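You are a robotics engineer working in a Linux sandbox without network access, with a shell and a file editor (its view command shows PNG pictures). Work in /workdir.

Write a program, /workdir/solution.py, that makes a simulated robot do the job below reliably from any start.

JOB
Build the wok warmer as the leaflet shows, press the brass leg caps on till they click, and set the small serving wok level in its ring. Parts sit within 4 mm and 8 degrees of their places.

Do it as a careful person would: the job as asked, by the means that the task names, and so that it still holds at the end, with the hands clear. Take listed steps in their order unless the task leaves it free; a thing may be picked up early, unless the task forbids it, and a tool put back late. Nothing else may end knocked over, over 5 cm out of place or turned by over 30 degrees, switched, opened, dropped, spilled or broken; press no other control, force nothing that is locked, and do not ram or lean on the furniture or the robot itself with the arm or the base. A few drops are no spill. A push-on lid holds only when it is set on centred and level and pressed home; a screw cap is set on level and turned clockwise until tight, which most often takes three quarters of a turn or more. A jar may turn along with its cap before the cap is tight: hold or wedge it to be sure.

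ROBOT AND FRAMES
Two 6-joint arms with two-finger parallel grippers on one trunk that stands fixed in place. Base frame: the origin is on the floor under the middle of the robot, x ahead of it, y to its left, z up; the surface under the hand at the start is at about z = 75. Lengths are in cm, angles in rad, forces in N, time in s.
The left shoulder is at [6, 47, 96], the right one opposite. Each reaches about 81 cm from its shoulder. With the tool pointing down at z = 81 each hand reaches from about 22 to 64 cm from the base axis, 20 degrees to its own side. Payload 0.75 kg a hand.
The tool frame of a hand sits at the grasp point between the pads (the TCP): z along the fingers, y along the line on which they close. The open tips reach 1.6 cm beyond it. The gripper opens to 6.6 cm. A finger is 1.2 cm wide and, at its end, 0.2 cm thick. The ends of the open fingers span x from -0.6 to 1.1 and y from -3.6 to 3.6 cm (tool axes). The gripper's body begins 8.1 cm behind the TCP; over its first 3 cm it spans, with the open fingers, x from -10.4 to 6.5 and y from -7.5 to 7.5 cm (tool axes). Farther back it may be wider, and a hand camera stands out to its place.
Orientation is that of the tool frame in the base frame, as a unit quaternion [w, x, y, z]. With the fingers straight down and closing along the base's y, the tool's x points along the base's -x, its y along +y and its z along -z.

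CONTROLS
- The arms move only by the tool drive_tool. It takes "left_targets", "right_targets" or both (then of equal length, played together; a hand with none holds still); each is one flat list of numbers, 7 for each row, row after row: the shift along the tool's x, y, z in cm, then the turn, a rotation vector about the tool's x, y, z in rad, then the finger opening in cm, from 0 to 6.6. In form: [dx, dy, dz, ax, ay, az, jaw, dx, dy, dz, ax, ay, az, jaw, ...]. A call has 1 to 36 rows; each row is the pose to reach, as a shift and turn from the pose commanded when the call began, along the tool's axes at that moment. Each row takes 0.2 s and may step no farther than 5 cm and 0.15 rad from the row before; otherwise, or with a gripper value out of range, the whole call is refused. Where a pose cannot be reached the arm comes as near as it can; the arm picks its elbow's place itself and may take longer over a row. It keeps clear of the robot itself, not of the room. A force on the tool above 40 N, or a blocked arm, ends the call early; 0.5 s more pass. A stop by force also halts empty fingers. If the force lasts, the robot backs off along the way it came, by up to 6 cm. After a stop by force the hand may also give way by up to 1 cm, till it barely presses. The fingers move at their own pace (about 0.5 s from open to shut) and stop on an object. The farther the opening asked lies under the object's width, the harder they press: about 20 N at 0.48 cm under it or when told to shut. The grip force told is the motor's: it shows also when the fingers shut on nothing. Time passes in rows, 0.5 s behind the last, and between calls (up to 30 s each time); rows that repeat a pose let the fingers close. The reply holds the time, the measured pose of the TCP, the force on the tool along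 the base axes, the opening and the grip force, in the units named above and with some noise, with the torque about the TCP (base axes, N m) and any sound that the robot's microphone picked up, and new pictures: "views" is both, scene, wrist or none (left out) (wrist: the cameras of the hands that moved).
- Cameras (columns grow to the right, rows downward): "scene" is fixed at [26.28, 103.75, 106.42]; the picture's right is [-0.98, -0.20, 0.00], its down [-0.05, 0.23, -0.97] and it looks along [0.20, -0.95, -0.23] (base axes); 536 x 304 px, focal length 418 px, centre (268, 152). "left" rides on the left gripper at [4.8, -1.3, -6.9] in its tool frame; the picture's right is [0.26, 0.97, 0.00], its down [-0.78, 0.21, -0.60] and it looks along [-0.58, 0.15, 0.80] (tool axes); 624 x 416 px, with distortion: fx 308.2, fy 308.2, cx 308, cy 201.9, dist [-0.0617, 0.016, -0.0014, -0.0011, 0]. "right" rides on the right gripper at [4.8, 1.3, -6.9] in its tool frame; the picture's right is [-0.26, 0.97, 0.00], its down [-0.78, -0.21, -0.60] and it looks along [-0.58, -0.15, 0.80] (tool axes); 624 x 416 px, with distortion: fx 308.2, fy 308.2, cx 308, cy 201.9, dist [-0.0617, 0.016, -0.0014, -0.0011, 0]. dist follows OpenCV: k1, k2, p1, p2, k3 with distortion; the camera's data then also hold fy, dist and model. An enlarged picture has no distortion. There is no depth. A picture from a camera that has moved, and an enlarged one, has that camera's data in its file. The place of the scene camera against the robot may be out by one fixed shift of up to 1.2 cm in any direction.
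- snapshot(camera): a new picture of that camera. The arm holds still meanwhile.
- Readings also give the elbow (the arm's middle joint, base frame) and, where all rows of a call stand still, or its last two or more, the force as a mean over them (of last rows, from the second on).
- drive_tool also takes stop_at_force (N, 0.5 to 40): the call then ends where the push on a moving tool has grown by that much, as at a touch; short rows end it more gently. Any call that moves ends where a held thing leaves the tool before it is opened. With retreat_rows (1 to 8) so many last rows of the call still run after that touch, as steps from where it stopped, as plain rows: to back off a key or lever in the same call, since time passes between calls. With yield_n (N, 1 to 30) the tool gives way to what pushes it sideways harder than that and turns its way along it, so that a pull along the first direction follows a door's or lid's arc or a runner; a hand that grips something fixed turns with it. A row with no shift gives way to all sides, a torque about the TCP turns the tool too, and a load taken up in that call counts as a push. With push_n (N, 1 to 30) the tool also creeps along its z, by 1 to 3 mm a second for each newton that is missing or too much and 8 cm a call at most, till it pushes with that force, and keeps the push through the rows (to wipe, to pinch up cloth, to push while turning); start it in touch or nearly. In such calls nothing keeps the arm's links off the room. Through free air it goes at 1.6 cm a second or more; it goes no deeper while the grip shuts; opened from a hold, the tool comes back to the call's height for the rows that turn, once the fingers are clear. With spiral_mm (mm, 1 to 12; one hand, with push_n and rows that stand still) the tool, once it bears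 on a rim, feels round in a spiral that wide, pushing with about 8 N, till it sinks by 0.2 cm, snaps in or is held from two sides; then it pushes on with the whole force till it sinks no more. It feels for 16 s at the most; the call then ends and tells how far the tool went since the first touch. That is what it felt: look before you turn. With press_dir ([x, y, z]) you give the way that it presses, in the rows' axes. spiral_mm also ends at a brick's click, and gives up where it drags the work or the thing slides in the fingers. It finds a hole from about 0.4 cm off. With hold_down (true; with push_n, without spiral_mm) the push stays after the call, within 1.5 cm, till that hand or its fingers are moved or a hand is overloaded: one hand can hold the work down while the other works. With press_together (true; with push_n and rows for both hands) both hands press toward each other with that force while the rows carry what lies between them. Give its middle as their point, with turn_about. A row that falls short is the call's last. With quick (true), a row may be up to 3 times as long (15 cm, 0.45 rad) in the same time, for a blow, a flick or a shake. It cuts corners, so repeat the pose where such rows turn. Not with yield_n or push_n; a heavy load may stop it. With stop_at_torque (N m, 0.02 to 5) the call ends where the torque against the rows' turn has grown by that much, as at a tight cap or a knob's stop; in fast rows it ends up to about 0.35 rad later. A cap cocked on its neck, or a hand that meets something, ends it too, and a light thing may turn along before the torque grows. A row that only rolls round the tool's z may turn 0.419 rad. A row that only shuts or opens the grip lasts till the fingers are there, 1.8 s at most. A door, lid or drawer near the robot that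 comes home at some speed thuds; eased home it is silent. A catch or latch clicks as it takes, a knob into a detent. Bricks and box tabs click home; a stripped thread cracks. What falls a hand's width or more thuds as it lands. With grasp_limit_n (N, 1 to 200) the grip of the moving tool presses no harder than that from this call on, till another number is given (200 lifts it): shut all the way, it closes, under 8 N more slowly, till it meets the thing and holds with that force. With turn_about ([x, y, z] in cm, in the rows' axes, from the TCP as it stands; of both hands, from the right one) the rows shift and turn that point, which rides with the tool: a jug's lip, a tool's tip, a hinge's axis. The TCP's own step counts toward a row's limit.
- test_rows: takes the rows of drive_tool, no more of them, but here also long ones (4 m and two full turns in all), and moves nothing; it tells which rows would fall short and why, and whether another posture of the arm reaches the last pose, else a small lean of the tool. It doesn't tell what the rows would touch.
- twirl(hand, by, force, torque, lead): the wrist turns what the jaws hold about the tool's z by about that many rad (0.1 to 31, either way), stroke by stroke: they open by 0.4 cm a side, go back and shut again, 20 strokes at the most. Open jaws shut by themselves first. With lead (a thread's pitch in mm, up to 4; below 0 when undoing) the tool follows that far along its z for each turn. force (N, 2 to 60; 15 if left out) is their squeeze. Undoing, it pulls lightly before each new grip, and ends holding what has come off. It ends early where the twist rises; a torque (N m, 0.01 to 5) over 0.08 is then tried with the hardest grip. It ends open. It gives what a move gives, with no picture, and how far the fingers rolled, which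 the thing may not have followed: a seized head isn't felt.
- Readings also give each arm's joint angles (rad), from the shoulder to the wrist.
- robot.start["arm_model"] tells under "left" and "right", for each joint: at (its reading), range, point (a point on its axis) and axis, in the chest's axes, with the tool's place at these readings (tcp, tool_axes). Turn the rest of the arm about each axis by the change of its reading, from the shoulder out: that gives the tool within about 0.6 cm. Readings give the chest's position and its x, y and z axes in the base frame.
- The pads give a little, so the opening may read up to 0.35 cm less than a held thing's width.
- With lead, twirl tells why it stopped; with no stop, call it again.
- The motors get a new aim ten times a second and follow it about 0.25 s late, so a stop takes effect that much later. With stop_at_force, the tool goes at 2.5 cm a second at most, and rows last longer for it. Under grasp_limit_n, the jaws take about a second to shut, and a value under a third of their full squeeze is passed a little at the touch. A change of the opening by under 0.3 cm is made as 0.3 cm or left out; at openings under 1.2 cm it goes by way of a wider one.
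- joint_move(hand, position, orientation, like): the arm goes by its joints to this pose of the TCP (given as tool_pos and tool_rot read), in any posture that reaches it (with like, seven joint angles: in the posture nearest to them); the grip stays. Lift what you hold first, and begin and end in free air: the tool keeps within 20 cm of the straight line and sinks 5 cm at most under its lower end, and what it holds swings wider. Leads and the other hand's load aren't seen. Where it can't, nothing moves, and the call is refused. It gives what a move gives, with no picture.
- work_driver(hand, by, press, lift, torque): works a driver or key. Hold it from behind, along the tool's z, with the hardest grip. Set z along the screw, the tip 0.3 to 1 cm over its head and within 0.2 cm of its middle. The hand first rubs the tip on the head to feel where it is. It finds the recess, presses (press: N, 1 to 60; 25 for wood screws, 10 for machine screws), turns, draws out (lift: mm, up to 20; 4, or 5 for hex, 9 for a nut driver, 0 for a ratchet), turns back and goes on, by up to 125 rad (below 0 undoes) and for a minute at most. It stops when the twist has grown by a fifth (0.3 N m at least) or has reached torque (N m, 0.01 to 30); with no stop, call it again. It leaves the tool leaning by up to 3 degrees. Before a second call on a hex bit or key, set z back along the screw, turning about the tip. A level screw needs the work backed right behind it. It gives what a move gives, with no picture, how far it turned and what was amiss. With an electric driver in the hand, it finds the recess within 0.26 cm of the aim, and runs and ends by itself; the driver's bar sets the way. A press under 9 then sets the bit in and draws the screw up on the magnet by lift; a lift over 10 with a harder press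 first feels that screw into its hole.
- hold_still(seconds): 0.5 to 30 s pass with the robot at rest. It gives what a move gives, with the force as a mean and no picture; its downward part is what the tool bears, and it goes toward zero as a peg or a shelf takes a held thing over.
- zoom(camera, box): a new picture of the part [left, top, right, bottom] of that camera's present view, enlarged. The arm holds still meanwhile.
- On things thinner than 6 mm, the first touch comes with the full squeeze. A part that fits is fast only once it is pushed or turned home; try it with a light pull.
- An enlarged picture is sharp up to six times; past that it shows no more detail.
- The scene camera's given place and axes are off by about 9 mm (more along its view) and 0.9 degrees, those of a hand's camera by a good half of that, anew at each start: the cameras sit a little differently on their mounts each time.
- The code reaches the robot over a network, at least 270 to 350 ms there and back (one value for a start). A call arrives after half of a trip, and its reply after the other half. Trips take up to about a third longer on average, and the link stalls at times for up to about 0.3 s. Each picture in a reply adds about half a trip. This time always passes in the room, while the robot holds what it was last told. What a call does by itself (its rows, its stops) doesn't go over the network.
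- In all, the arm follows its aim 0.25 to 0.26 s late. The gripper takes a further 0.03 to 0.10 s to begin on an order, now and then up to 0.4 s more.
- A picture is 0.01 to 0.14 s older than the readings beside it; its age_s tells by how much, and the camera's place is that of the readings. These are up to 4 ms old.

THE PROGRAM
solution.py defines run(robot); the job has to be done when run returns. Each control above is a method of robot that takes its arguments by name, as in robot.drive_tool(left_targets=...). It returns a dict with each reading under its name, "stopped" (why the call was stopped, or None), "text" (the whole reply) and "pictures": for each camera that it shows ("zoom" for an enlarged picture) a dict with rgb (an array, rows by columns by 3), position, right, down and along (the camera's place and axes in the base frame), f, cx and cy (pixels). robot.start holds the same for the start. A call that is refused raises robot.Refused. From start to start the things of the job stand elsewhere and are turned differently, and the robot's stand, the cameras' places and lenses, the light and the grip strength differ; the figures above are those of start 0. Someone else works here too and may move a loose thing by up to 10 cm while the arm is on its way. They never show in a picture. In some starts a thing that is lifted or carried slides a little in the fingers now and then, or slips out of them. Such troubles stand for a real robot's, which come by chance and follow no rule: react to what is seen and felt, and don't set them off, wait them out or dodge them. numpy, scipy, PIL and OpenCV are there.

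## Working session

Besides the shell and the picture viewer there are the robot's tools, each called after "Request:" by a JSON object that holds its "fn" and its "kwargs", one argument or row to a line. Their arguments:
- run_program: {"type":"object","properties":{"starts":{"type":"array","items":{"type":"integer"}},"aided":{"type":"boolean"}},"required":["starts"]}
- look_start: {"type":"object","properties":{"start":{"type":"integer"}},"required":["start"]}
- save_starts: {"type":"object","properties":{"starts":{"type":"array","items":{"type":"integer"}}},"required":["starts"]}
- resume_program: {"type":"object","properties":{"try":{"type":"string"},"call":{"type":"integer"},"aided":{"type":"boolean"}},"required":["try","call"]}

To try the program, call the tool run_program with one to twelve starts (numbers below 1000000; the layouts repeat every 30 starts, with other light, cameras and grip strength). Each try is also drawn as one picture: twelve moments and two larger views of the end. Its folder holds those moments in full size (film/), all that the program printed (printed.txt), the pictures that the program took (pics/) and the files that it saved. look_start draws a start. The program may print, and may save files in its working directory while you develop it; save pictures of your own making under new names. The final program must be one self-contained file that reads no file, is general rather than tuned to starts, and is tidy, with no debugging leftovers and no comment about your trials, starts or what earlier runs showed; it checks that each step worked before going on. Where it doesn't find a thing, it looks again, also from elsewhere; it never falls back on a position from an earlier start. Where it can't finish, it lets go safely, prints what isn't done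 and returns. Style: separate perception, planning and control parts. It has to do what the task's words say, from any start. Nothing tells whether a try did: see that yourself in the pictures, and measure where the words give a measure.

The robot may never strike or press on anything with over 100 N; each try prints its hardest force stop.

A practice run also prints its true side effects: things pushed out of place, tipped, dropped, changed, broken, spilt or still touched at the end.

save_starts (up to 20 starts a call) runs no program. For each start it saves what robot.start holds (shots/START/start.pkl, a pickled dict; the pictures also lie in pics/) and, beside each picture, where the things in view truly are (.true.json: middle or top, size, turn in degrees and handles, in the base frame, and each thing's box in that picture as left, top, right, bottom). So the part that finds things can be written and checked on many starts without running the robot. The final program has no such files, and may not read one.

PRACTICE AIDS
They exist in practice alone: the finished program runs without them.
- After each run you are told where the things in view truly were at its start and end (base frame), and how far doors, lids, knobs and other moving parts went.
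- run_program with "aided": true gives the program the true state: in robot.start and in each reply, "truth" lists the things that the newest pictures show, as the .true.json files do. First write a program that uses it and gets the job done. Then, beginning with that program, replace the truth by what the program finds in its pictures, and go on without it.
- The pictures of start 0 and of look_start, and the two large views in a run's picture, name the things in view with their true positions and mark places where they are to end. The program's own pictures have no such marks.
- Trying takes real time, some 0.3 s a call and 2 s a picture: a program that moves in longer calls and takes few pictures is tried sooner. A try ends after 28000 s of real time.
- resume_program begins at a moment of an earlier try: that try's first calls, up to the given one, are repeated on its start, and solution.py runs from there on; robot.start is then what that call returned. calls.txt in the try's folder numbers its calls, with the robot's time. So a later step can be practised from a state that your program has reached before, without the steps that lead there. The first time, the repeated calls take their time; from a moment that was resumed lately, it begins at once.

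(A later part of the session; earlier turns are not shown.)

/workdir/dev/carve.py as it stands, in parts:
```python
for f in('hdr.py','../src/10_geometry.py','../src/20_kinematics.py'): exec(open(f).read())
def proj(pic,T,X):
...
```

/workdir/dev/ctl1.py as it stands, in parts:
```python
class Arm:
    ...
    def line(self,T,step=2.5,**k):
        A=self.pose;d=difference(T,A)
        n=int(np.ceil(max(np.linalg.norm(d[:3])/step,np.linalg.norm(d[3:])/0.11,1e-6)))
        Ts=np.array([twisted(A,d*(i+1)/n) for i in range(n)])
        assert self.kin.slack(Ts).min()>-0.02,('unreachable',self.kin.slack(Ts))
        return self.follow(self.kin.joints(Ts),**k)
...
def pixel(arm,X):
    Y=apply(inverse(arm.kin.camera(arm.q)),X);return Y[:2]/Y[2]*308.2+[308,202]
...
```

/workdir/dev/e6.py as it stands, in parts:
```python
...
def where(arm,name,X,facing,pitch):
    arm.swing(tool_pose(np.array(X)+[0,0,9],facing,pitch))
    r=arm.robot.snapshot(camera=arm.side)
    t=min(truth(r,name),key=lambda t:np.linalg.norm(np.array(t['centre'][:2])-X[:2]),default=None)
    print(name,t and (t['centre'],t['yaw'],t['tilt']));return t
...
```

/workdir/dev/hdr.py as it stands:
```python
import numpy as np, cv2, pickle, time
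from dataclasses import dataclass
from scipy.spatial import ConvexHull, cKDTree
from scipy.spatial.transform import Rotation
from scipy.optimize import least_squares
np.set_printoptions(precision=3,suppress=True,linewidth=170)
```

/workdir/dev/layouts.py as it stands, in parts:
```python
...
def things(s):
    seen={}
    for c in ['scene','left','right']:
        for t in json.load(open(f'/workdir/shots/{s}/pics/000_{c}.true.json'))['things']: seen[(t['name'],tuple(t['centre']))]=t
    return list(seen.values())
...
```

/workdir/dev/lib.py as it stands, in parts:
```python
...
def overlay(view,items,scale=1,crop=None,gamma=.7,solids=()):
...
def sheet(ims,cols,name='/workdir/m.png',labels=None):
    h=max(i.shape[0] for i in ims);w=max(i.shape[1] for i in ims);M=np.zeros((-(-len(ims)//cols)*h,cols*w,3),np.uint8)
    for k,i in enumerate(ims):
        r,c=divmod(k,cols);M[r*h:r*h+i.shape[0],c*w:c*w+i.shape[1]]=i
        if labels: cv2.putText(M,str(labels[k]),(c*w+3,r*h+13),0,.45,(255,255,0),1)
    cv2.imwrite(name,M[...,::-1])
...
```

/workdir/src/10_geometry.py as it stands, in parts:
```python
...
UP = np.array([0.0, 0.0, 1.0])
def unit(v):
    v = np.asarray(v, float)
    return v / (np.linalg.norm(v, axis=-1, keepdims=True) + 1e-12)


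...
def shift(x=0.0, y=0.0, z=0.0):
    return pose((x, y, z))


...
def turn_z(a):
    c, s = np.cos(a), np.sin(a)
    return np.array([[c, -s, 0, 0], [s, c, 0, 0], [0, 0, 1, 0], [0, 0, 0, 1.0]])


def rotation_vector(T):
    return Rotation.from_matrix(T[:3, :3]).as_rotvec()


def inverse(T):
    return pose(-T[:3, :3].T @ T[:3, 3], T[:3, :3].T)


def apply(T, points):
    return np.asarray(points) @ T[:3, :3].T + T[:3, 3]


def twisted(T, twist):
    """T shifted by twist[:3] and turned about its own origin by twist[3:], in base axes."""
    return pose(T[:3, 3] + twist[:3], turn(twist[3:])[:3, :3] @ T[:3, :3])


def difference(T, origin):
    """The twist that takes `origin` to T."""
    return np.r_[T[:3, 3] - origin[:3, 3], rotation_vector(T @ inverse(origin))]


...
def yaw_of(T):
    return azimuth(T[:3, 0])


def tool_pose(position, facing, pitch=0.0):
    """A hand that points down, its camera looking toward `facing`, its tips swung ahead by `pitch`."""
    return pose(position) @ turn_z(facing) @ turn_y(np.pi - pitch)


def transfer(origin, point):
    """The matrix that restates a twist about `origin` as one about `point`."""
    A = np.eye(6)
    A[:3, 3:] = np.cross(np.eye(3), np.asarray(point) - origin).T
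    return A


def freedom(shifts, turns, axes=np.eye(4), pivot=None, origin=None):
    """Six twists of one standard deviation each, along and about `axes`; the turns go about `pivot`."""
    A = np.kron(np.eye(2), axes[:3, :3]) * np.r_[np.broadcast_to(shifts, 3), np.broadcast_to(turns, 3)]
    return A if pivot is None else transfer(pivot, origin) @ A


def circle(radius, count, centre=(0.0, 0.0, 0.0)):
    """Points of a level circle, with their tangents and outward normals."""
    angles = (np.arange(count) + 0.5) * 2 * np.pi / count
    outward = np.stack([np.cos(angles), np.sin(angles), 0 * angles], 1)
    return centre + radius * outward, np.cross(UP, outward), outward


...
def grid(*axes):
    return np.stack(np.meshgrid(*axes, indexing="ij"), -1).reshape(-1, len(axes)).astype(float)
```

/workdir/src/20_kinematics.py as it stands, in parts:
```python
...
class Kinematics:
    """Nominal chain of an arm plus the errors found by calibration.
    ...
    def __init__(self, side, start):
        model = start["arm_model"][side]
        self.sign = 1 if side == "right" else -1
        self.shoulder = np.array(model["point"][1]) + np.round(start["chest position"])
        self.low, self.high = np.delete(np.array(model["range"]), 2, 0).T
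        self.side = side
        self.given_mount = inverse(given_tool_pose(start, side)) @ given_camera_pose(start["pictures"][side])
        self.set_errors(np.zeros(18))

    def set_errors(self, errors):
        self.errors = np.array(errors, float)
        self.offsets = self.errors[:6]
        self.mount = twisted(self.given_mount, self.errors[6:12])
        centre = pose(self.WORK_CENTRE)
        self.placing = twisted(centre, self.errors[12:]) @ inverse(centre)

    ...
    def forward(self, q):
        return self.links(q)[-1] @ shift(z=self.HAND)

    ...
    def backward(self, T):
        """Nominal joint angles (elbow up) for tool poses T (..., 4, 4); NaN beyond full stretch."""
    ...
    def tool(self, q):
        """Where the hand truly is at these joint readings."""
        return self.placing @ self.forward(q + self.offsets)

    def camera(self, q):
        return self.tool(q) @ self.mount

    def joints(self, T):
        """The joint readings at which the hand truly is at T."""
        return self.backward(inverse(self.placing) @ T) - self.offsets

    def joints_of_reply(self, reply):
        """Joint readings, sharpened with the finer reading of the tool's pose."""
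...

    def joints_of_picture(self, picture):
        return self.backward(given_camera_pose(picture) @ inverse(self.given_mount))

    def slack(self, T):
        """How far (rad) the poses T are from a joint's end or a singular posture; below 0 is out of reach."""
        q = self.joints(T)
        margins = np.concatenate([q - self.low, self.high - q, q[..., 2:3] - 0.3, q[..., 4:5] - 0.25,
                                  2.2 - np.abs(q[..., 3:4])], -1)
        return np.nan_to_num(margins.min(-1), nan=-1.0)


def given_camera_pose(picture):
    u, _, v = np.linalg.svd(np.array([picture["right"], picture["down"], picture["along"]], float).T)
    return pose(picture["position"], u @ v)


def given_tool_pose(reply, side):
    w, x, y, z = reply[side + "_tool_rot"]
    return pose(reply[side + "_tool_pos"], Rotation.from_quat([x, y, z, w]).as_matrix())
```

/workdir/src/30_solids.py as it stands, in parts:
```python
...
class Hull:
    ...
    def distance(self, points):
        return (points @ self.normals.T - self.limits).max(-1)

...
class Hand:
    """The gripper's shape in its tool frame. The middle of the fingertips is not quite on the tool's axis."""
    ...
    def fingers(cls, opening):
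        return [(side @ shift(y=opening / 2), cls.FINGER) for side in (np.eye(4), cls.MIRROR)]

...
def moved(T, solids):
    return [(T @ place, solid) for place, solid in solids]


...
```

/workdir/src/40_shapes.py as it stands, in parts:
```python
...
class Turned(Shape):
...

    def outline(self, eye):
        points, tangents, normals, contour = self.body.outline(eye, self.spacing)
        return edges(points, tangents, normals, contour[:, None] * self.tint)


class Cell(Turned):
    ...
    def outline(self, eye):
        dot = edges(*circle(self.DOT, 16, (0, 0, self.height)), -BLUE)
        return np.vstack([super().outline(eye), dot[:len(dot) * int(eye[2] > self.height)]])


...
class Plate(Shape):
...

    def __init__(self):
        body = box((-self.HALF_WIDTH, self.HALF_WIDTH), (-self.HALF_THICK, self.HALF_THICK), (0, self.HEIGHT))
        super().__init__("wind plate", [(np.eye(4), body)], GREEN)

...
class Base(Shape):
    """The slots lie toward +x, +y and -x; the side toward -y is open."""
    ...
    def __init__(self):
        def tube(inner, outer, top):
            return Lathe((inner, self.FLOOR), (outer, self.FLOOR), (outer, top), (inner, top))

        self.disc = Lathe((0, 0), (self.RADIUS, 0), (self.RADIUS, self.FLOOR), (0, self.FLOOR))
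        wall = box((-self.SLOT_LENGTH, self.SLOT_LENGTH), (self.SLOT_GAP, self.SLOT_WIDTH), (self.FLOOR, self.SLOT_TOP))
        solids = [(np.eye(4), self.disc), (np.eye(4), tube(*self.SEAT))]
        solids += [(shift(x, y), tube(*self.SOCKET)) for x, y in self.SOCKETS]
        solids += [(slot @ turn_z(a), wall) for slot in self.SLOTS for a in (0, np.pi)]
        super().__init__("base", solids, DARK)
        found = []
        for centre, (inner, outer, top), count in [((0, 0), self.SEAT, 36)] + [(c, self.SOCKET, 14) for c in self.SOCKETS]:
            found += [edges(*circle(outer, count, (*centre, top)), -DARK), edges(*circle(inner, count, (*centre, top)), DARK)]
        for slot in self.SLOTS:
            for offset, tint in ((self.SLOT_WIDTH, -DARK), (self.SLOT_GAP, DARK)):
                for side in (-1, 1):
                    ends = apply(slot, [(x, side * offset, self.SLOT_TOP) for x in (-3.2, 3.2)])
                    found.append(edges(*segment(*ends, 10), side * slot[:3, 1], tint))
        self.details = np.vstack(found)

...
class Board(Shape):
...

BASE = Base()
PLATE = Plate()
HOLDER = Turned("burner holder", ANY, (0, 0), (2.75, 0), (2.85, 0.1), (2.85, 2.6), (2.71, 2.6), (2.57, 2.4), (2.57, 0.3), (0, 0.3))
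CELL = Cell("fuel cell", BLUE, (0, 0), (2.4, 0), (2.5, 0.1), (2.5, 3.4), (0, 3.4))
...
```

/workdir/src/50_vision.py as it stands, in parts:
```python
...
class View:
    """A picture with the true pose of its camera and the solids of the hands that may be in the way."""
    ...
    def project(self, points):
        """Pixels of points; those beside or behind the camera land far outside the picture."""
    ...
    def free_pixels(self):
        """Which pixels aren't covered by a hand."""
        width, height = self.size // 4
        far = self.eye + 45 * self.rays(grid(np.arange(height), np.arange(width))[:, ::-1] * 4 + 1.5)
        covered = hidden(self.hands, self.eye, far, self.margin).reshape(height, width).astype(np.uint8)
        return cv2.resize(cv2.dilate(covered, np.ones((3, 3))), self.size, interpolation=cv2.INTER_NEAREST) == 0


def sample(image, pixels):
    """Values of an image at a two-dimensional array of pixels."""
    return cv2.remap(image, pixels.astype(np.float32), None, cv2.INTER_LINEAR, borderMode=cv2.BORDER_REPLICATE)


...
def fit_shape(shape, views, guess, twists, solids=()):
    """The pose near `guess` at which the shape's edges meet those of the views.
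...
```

```bash
cd /workdir/src && python3 - <<'EOF'
s=open('20_kinematics.py').read()
s=s.replace('''        self.given_mount = inverse(given_tool_pose(start, side)) @ given_camera_pose(start["pictures"][side])
        self.set_errors(np.zeros(18))
''','''        self.given_mount = inverse(given_tool_pose(start, side)) @ given_camera_pose(start["pictures"][side])
        self.set_errors(np.zeros(18))
''')
s=s.replace('''    def joints_of_picture(self, picture):
        return self.backward(given_camera_pose(picture) @ inverse(self.given_mount))

''','''    def error_jacobian(self, q, point):
        """Motion of a point that rides with the camera, and its turn, for each of the errors (6 x 18)."""
        tool_axes = np.kron(np.eye(2), self.tool(q)[:3, :3])
        return np.hstack([self.jacobian(q + self.offsets, apply(inverse(self.placing), point)),
                          transfer(self.camera(q)[:3, 3], point) @ tool_axes, transfer(self.WORK_CENTRE, point)])

''')
s=s.replace('''                                  2.2 - np.abs(q[..., 3:4])], -1)''','''                                  2.2 - np.abs(q[..., 3:4]), 1.45 - np.abs(q[..., :1]), 2.5 - q[..., 2:3]], -1)''')
open('20_kinematics.py','w').write(s)
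EOF
cat > 60_control.py <<'EOF'
# ----------------------------------------------------------------------------
# Control: moving soft, rubbing joints to where they are wanted
# ----------------------------------------------------------------------------

class Trouble(Exception):
    """A step did not go as planned and has to be looked at afresh."""


class Arm:
    """One arm. `aim` is what the motors are told; friction leaves each joint a `BAND` behind it."""

    BAND = np.array([3.0, 13.0, 7.5, 3.0, 3.5, 3.0]) * 1e-3
    STIFFNESS = np.array([43.0, 265.0, 227.0, 10.4, 37.0, 10.4]) * 100  # N cm per rad

    def __init__(self, rig, side):
        self.rig, self.side = rig, side
        self.chain = Kinematics(side, rig.robot.start)
        self.read(rig.robot.start)
        self.aim, self.way = self.q.copy(), np.zeros(6)
        self.jaw = Hand.WIDEST

    def read(self, reply):
        self.q = self.chain.joints_of_reply(reply)
        self.opening = reply[self.side + "_width"]
        self.force = np.array(reply.get(self.side + "_mean force", reply[self.side + "_wrist_force"]))

    @property
    def pose(self):
        return self.chain.tool(self.q)

    def rows_needed(self, a, b):
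        step = difference(self.chain.forward(b), self.chain.forward(a))
        return max(np.linalg.norm(step[:3]) / 4.2, np.linalg.norm(step[3:]) / 0.115, np.abs(b - a).max() / 0.16)

    def send(self, aims, rests=1, **options):
        """Plays joint aims as rows of drive_tool; tells why it ended early, or None."""
        rows, last = [], self.aim
        for aim in aims:
            count = max(int(np.ceil(self.rows_needed(last, aim))), 1)
            rows += [last + (aim - last) * (k + 1) / count for k in range(count)]
            last = aim
        rows += [last] * rests
        while rows:
            origin, targets = inverse(self.chain.forward(self.aim)), []
            for aim in rows[:36]:
                step = origin @ self.chain.forward(aim)
                if np.linalg.norm(rotation_vector(step)) > 2.0:
                    break
                targets.append([*step[:3, 3], *rotation_vector(step), self.jaw])
            reply = self.rig.call("drive_tool", **{self.side + "_targets": np.ravel(targets).tolist()}, **options)
            self.aim, rows = rows[len(targets) - 1], rows[len(targets):]
            if reply["stopped"] or "out of reach" in reply["text"]:
                self.aim, self.way = self.q.copy(), np.zeros(6)
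                return reply["stopped"] or "out of reach"
        return None

    def follow(self, path, pace=1.0, rests=1, free=True, **options):
        """Takes the joints through `path`, leading each by its friction.

        `pace` is the share of the top speed, for all or for each point. After a `free` move, what is left
        between aim and joint is taken as the motors' own error, and the next move starts from it.
        """
        start, last, aim, aims = self.q, self.q, self.aim, []
        for q, speed in zip(path, np.broadcast_to(pace, len(path))):
            moving = np.abs(q - last) > 0.0008
            self.way = np.where(moving, np.sign(q - last), self.way)
            count = max(int(np.ceil(self.rows_needed(last, q) / speed)), 1)
            aims += [np.where(moving, last + (q - last) * (k + 1) / count + self.way * self.BAND, aim) for k in range(count)]
            last, aim = np.where(moving, q, last), aims[-1]
        stopped = self.send(aims, rests, **options)
        if free and not stopped:
            slid = (np.abs(self.q - start) > 0.002) & (last != start)
            self.aim = np.where(slid, self.q + self.way * self.BAND, np.clip(self.aim, self.q - self.BAND, self.q + self.BAND))
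        return stopped

    def move(self, path, pace=1.0, rests=1, **options):
        """Follows a path through free air."""
        stopped = self.follow(path, pace, rests, **options)
        miss = np.linalg.norm(self.pose[:3, 3] - self.chain.tool(path[-1])[:3, 3])
        if stopped or miss > 2.0:
            raise Trouble(f"the {self.side} arm did not arrive ({stopped or 'held back'})")

    def joints_near(self, T, point):
        """Joints that bring a point of the hand to its place at pose T, turning no big joint back by a hair."""
        here = apply(self.pose, point)
        weights = np.repeat([1 / 0.02, 1 / 0.006], 3)
        error = weights * np.r_[apply(T, point) - here, difference(T, self.pose)[3:]]
        J = weights[:, None] * self.chain.jacobian(self.q + self.chain.offsets, here)
        usable = np.ones(6, bool)
        for _ in range(3):
            step = np.linalg.lstsq(np.vstack([J * usable, np.eye(6) / 0.1]), np.r_[error, np.zeros(6)], rcond=None)[0]
            usable[:3] &= ~((step * self.way < 0) & (np.abs(step) < (0.003, 0.012, 0.012, 0, 0, 0)))[:3]
        return self.q + step * usable

    def creep(self, T, point, **options):
        """A short, slow and exact move."""
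        return self.follow([self.joints_near(T, point)], pace=0.12, rests=0, **options)

    def grip(self, opening, **options):
        self.jaw = float(np.clip(opening, 0, Hand.WIDEST))
        self.send([self.aim], **options)


class Rig:
    """The robot: both arms and their cameras."""

    def __init__(self, robot):
        self.robot = robot
        self.left, self.right = Arm(self, "left"), Arm(self, "right")
        self.arms = (self.left, self.right)
        self.reply = robot.start

    def other(self, arm):
        return self.right if arm is self.left else self.left

    def call(self, name, **arguments):
        self.reply = getattr(self.robot, name)(**arguments)
        if "left_tool_pos" in self.reply:
            for arm in self.arms:
                arm.read(self.reply)
        return self.reply

    def view(self, arm, picture, margin=0.08):
        other = self.other(arm)
        hands = moved(arm.pose, Hand.fingers(arm.opening)) + moved(other.pose, Hand.solids(other.opening))
        return View(picture, arm.chain.camera(arm.q), hands, margin)

    def look(self, arm, margin=0.08):
        arm.send([], rests=1, views="wrist")
        return self.view(arm, self.reply["pictures"][arm.side], margin)
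EOF
cat > 55_calibration.py <<'EOF'
# ----------------------------------------------------------------------------
# Perception: finding the base, and calibrating both arms on it
# ----------------------------------------------------------------------------

TABLE = 75.0


class Map:
    """A level patch of the work area as a picture from above."""

    def __init__(self, x_range, y_range, cell):
        self.cell = cell
        xs, ys = np.arange(*x_range, cell), np.arange(*y_range, cell)
        self.xy = grid(xs, ys).reshape(len(xs), len(ys), 2)

    def points(self, height):
        return np.dstack([self.xy, np.full(self.xy.shape[:2], height)])

    def read(self, view, height):
        """The view's colours at this height, and where the view shows them."""
        pixels = view.project(self.points(height))
        inside = ((pixels > 1) & (pixels < view.size - 2)).all(-1)
        return sample(view.colours(), pixels), inside & (sample(view.free_pixels().astype(np.float32), pixels) > 0.99)

    def annulus(self, inner, outer):
        reach = np.arange(-int(outer / self.cell), int(outer / self.cell) + 1) * self.cell
        radii = np.hypot(reach[:, None], reach)
        return ((radii >= inner) & (radii <= outer)).astype(np.float32)

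    def mean(self, values, valid, kernel):
        """Means of the valid values under a kernel, and the share of it that they fill."""
        total, count = (cv2.filter2D(a.astype(np.float32), -1, kernel, borderType=cv2.BORDER_CONSTANT)
                        for a in (values * valid, valid))
        return total / np.maximum(count, 0.5), count / kernel.sum()

    def peaks(self, score, apart, count, least):
        score, found = score.copy(), []
        while len(found) < count and score.max() > least:
            found.append(self.xy.reshape(-1, 2)[score.argmax()])
            score[np.linalg.norm(self.xy - found[-1], axis=-1) < apart] = -np.inf
        return found


def on_table(x, y, yaw=0.0, height=0.0):
    return shift(x, y, TABLE + height) @ turn_z(yaw)


def best_of(fits):
    return max(fits, key=lambda fit: fit.support)


def find_base(view, tilt):
    """The base anywhere in a view whose camera may be turned wrong by `tilt`; None if it isn't plainly there."""
    area = Map((15, 80), (-35, 50), 0.4)
    colours, valid = area.read(view, TABLE + 1)
    brightness = colours.mean(-1)
    disc, filled = area.mean(brightness, valid, area.annulus(0, 8.5))
    around, _ = area.mean(brightness, valid, area.annulus(11, 13))
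    fits = []
    for x, y in area.peaks((around - disc) * (filled > 0.6), 10, 3, 0.2):
        T = on_table(x, y)
        T = fit_shape(RIM, [view], T, freedom(0.5, 0) + freedom((0, 0, 25 * tilt), (tilt, tilt, 0))).pose
        doubt = freedom((0.2, 0.2, 0.3), (tilt / 2, tilt / 2, 0.1))
        T = best_of([fit_shape(BASE, [view], T @ turn_z(a), doubt) for a in np.arange(7) * np.pi / 14]).pose
        fits += [fit_shape(BASE, [view], T @ turn_z(k * np.pi / 2), doubt / 3) for k in range(4)]
    fits = [fit for fit in fits if fit.support > 0.45 and fit.seen > 0.6]
    return best_of(fits) if fits else None


class Calibration:
    """Fits the errors of both arms to all that their cameras have seen of the base.

    The unknowns are 18 errors for each arm and x, y and yaw of each place that the base has had.
    """

    UNMODELLED = np.array([0.03, 0.03, 0.03, 0.0015, 0.0015, 0.0015])

    def __init__(self, chains):
        self.chains = list(chains)
        self.state = np.zeros(36)
        self.prior = np.tile(1 / Kinematics.ERROR_SPREAD, 2)
        self.covariance = np.diag(self.prior ** -2.0)
        self.sightings = []

    def base_pose(self, index=None):
        index = len(self.state) - 3 if index is None else index
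        return on_table(*self.state[index:index + 3])

    def new_place(self, T):
        self.state = np.r_[self.state, T[:2, 3], yaw_of(T)]
        self.prior = np.r_[self.prior, np.zeros(3)]
        self.covariance = np.pad(self.covariance, (0, 3))

    def jacobian(self, chain, q, index):
        J = np.zeros((6, len(self.state)))
        first = 18 * self.chains.index(chain)
        J[:, first:first + 18] = chain.error_jacobian(q, self.base_pose(index)[:3, 3])
        J[[0, 1, 5], index + np.arange(3)] = -1
        return J

    def doubt(self, chain, q):
        """Twists by which the base may seem to be off in a picture taken at these joint readings."""
        J = self.jacobian(chain, q, len(self.state) - 3)
        return np.linalg.cholesky(J @ self.covariance @ J.T + np.diag(9 * self.UNMODELLED ** 2))

    def add(self, chain, q, fit):
        spread = np.linalg.inv(fit.information + 1e-3 * np.eye(6)) + np.diag(self.UNMODELLED ** 2)
        whitening = np.linalg.inv(np.linalg.cholesky(spread))
        self.sightings.append((chain, q, inverse(chain.camera(q)) @ fit.pose, whitening, len(self.state) - 3))
        for round_ in range(5):
            rows, misses = [np.diag(self.prior)], [self.prior * self.state]
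            for chain, q, seen, whitening, index in self.sightings:
                miss = whitening @ difference(chain.camera(q) @ seen, self.base_pose(index))
                weight = (1 + (round_ > 1) * (miss @ miss) / 16) ** -0.5
                rows.append(weight * whitening @ self.jacobian(chain, q, index))
                misses.append(weight * miss)
            A = np.vstack(rows)
            self.covariance = np.linalg.inv(A.T @ A)
            self.state = self.state - self.covariance @ A.T @ np.concatenate(misses)
            for k, chain in enumerate(self.chains):
                chain.set_errors(self.state[18 * k:18 * k + 18])
EOF
python3 - <<'EOF'
s=open('40_shapes.py').read()
s=s.replace('''    def outline(self, eye):
        points, tangents, outward = circle(self.RADIUS, 100)''','''    def outline(self, eye):
        points, tangents, outward = circle(self.RADIUS, 100)''')
s=s.replace('''BASE = Base()
''','''BASE = Base()
RIM = Base(detailed=False)
''').replace('''    def __init__(self):
        def tube''','''    def __init__(self, detailed=True):
        def tube''').replace("self.details = np.vstack(found)","self.details = np.vstack(found) if detailed else np.zeros((0, 12))")
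open('40_shapes.py','w').write(s)
EOF
cat > 70_world.py <<'EOF'
# ----------------------------------------------------------------------------
# Planning: what is where, and paths that keep clear of it
# ----------------------------------------------------------------------------

@dataclass(eq=False)
class Thing:
    shape: Shape
    pose: np.ndarray
    mounted: bool = False

    @property
    def centre(self):
        return apply(self.pose, self.shape.middle)

    @property
    def cloud(self):
        return apply(self.pose, self.shape.cloud)

    @property
    def solids(self):
        return moved(self.pose, self.shape.solids)


class World:
    """The things found so far. Until the table has been surveyed, all below `unknown_top` counts as taken."""

    BACK = 69.0

    def __init__(self):
        self.things, self.boards = [], []
        self.unknown_top = TABLE + 12.0

    def floor(self, points, margin=0.0):
        heights = np.full(points.shape[:-1], TABLE)
        for board in self.boards:
            local = apply(inverse(board.pose), points)
            heights[(np.abs(local[..., :2]) < board.shape.half + margin).all(-1)] = TABLE + Board.THICKNESS
        return heights

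    def solids(self, *left_out):
        return [solid for thing in self.things if thing not in left_out for solid in thing.solids]

    def obstacles(self, *left_out):
        return Obstacles(self, [thing.cloud for thing in self.things + self.boards if thing not in left_out])


class Obstacles:
    """Distances from a hand, or from what it holds, to the things of the world as they lie now."""

    FAR = 2.5

    def __init__(self, world, clouds):
        self.world = world
        self.points = np.vstack([np.zeros((1, 3))] + clouds)
        self.tree = cKDTree(self.points)
        self.top = self.points[:, 2].max()

    def over_floor(self, points):
        floor = np.maximum(self.world.floor(points, 0.1), self.world.unknown_top)
        back = self.world.BACK + 0.25 * (points[:, 2] - TABLE) - points[:, 0]
        return min((points[:, 2] - floor).min(), back.min(), points[:, 0].min() - 14.0)

    def gap(self, T, solids):
        """From solids that ride with the pose T to the nearest thing."""
        gap = self.FAR
        for place, hull in moved(T, solids):
            corners = apply(place, hull.corners)
            low, high = corners.min(0) - gap, corners.max(0) + gap
            if low[2] < self.top:
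                near = self.points[((self.points > low) & (self.points < high)).all(1)]
                gap = hull.distance(apply(inverse(place), near)).min(initial=gap)
        return gap

    def hand(self, T, opening):
        corners = np.vstack([apply(place, hull.corners) for place, hull in moved(T, Hand.solids(opening))])
        return min(self.over_floor(corners), self.gap(T, Hand.solids(opening)))

    def load(self, points):
        near = points[points[:, 2] < self.top + self.FAR]
        gap = self.tree.query(near, distance_upper_bound=self.FAR)[0].min(initial=self.FAR)
        return min(self.over_floor(points), gap)


HAND_BALLS = np.array([(0, 0, -0.5, 4.2), (0, 4, -5, 3.6), (0, -4, -5, 3.6), (0, 5.5, -8.6, 3.2), (0, -5.5, -8.6, 3.2),
                       (4.6, 0, -8.2, 3.0), (-7, 0, -11.5, 4.6), (0, 0, -11, 4.0), (0, 0, -16, 4.5)])


def arm_balls(chain, q):
    """Balls (x, y, z, radius) that wrap an arm."""
    links = chain.links(q)
    shoulder, elbow, wrist = (links[k][:3, 3] for k in (1, 2, 3))
    return np.vstack([np.c_[apply(links[5] @ shift(z=chain.HAND), HAND_BALLS[:, :3]), HAND_BALLS[:, 3]],
                      np.c_[np.linspace(shoulder, elbow, 5), np.full(5, 6.5)],
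                      np.c_[np.linspace(elbow, wrist, 6)[1:], np.full(5, 5.0)]])


def balls_gap(a, b):
    return (np.linalg.norm(a[:, None, :3] - b[:, :3], axis=-1) - a[:, None, 3] - b[:, 3]).min()


def straight(A, B, step=1.5):
    """Poses from A (left out) to B along a line."""
    twist = difference(B, A)
    count = int(np.ceil(max(np.linalg.norm(twist[:3]) / step, np.linalg.norm(twist[3:]) / 0.08, 1e-6)))
    return np.array([twisted(A, twist * (k + 1) / count) for k in range(count)])


def view_pose(chain, target, distance, facing, pitch, pixel=(310, 115)):
    """The pose of a hand whose camera has the target at this distance and pixel."""
    T = tool_pose((0, 0, 0), facing, pitch)
    ray = unit([pixel[0] - 308, pixel[1] - 202, 308])
    return pose(target - apply(T @ chain.mount, ray * distance)) @ T


class Router:
    """Paths for one arm, with its load if it has one, past the things and the other arm."""

    MARGIN = 1.2

    def __init__(self, arm, other, obstacles, load=None):
        self.arm, self.chain, self.obstacles = arm, arm.chain, obstacles
        self.other = arm_balls(other.chain, other.q)
        self.load = None if load is None else load[::max(len(load) // 400, 1)]

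    def clearance(self, q):
        T = self.chain.tool(q)
        gap = min(self.obstacles.hand(T, self.arm.opening), balls_gap(arm_balls(self.chain, q), self.other) - 1.5)
        return gap if self.load is None else min(gap, self.obstacles.load(apply(T, self.load)))

    def allows(self, T):
        return self.chain.slack(T) > 0.02 and self.clearance(self.chain.joints(T)) > self.MARGIN

    def is_clear(self, a, b):
        """Whether the joints can go from a to b; close to the ends it may be as tight as they are."""
        count = int(3 * self.arm.rows_needed(a, b)) + 2
        steps = np.linspace(a, b, count + 1)
        ends = [(self.chain.tool(q)[:3, 3], self.clearance(q) - 0.15) for q in (a, b)]
        for k in sorted(range(1, count), key=lambda k: -(k & -k)):
            position = self.chain.tool(steps[k])[:3, 3]
            needed = min(self.MARGIN, *(gap + 0.1 * np.linalg.norm(position - end) for end, gap in ends))
            if self.clearance(steps[k]) < needed:
                return False
        return True

    def above(self, q, height):
        """Joints of a pose higher by `height`, drawn toward the shoulder as far as that needs."""
        T = self.chain.tool(q)
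        inward = unit((self.chain.shoulder - T[:3, 3]) * (1, 1, 0))
        for drawn in (0, 2, 4, 7, 11):
            higher = pose(height * UP + drawn * inward) @ T
            if self.chain.slack(higher) > 0.02:
                return self.chain.joints(higher)
        return q

    def route(self, goal):
        """Joint waypoints to the pose `goal`, or None."""
        a, b = self.arm.q, self.chain.joints(goal)
        for rise, fall in ((0, 0), (4, 0), (0, 4), (4, 4), (9, 4), (4, 9), (9, 9), (15, 9), (9, 15), (16, 16)):
            stops = [a] + [self.above(q, h) for q, h in ((a, rise), (b, fall)) if h] + [b]
            if all(self.is_clear(p, q) for p, q in zip(stops, stops[1:])):
                return stops[1:]
        home = self.chain.joints(rest_pose(self.chain))
        for rise, fall in ((0, 0), (6, 6), (14, 14)):
            stops = [a, self.above(a, rise), home, self.above(b, fall), b]
            if all(self.is_clear(p, q) for p, q in zip(stops, stops[1:])):
                return stops[1:]
        return None


def rest_pose(chain):
    return tool_pose((34, -chain.sign * 36, 103), chain.sign * 0.4, 0.2)
EOF
cd ../dev && cat > c1.py <<'EOF'
from lib import *
st=pickle.load(open('../shots/19/start.pkl','rb'))
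ims=[];lab=[]
for s in range(30):
    st=pickle.load(open(f'../shots/{s}/start.pkl','rb'))
    class Rb: start=st
    rig=Rig(Rb);v=rig.view(rig.left,st['pictures']['left'],.6);t=time.time();f=find_base(v,.05)
    import layouts;b=[t for t in layouts.things(s) if 'base' in t['name']][0]
    print(s,'%.1fs'%(time.time()-t),f and ('%.2f %.2f'%(f.support,f.seen),difference(f.pose,on_table(*b['centre'][:2],np.radians(b['yaw']))).round(2)))
    ims.append(overlay(v,[(BASE,f.pose)] if f else [],.5))
sheet(ims,6,labels=range(30))
EOF
python3 c1.py
```

```text
0 0.8s ('0.67 0.95', array([ 0.4 , -0.77, -0.67, -0.03, -0.02,  0.02]))
1 0.8s ('0.63 0.92', array([-0.64,  2.02,  0.14,  0.01,  0.03,  0.06]))
2 1.0s ('0.68 0.73', array([ 1.67,  0.71,  0.03,  0.07, -0.01, -0.13]))
3 1.0s ('0.68 0.65', array([-1.16,  1.05, -1.32,  0.  ,  0.07, -0.01]))
4 0.7s ('0.73 0.74', array([ 0.63,  2.17,  0.5 ,  0.03, -0.  ,  0.03]))
5 1.0s ('0.53 0.71', array([-0.32, -0.92, -0.08, -0.05,  0.02,  0.02]))
6 1.1s ('0.72 0.81', array([-3.18,  0.24,  0.45, -0.04,  0.08,  0.05]))
7 1.2s ('0.74 0.75', array([ 2.81,  0.34,  0.23,  0.11, -0.  , -3.09]))
8 1.2s ('0.59 0.69', array([-2.58,  0.74,  0.34, -0.04,  0.07,  0.08]))
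9 1.2s ('0.64 0.91', array([ 0.65, -0.56, -0.49, -0.01, -0.  , -0.02]))
10 1.2s ('0.57 0.65', array([ 1.38,  0.07, -0.54, -0.04, -0.01,  0.1 ]))
11 0.9s ('0.70 0.96', array([ 1.31,  0.4 , -0.64,  0.03, -0.04, -0.05]))
12 0.8s ('0.57 0.93', array([ 0.3 ,  1.08, -0.1 ,  0.01,  0.01,  0.01]))
13 1.5s ('0.55 1.00', array([-0.29, -0.01, -0.96, -0.01,  0.03,  0.02]))
14 1.2s ('0.57 0.67', array([-0.97,  0.22, -1.34,  0.01,  0.08,  1.61]))
15 1.2s ('0.57 0.61', array([ 0.37,  1.32, -0.13, -0.03, -0.06, -3.04]))
16 1.4s ('0.63 0.95', array([-3.17,  0.77, -0.66, -0.05,  0.09,  0.07]))
17 1.4s ('0.66 0.96', array([ 0.1 ,  3.04, -1.15,  0.04,  0.04,  0.01]))
18 1.0s ('0.62 1.00', array([ 0.91,  1.6 ,  0.89,  0.02, -0.03,  0.04]))
19 1.2s ('0.77 0.75', array([ 0.98,  0.89,  0.33,  0.03, -0.05,  0.04]))
20 1.2s ('0.65 0.77', array([-0.63, -0.63, -0.42, -0.02,  0.01, -0.05]))
21 0.8s ('0.71 0.96', array([ 0.16,  0.8 , -0.89,  0.03,  0.02, -0.07]))
22 1.5s ('0.64 1.00', array([ 0.05, -0.12, -1.12, -0.  ,  0.01, -0.05]))
23 1.2s ('0.55 0.64', array([ 0.32,  0.35, -0.94, -0.02,  0.03,  0.03]))
24 1.4s ('0.66 0.96', array([-0.31,  0.15, -0.99, -0.04,  0.02,  0.05]))
25 1.3s ('0.66 0.88', array([-0.53, -0.58, -0.25, -0.01,  0.02, -0.11]))
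26 1.4s ('0.64 0.76', array([-1.01, -1.82, -0.13, -0.03,  0.02, -0.03]))
27 1.0s ('0.65 1.00', array([ 0.15,  0.46,  0.04,  0.01, -0.02, -0.01]))
28 1.2s None
29 1.3s ('0.63 0.69', array([ 0.87,  0.06,  0.12,  0.02, -0.03, -0.02]))
```

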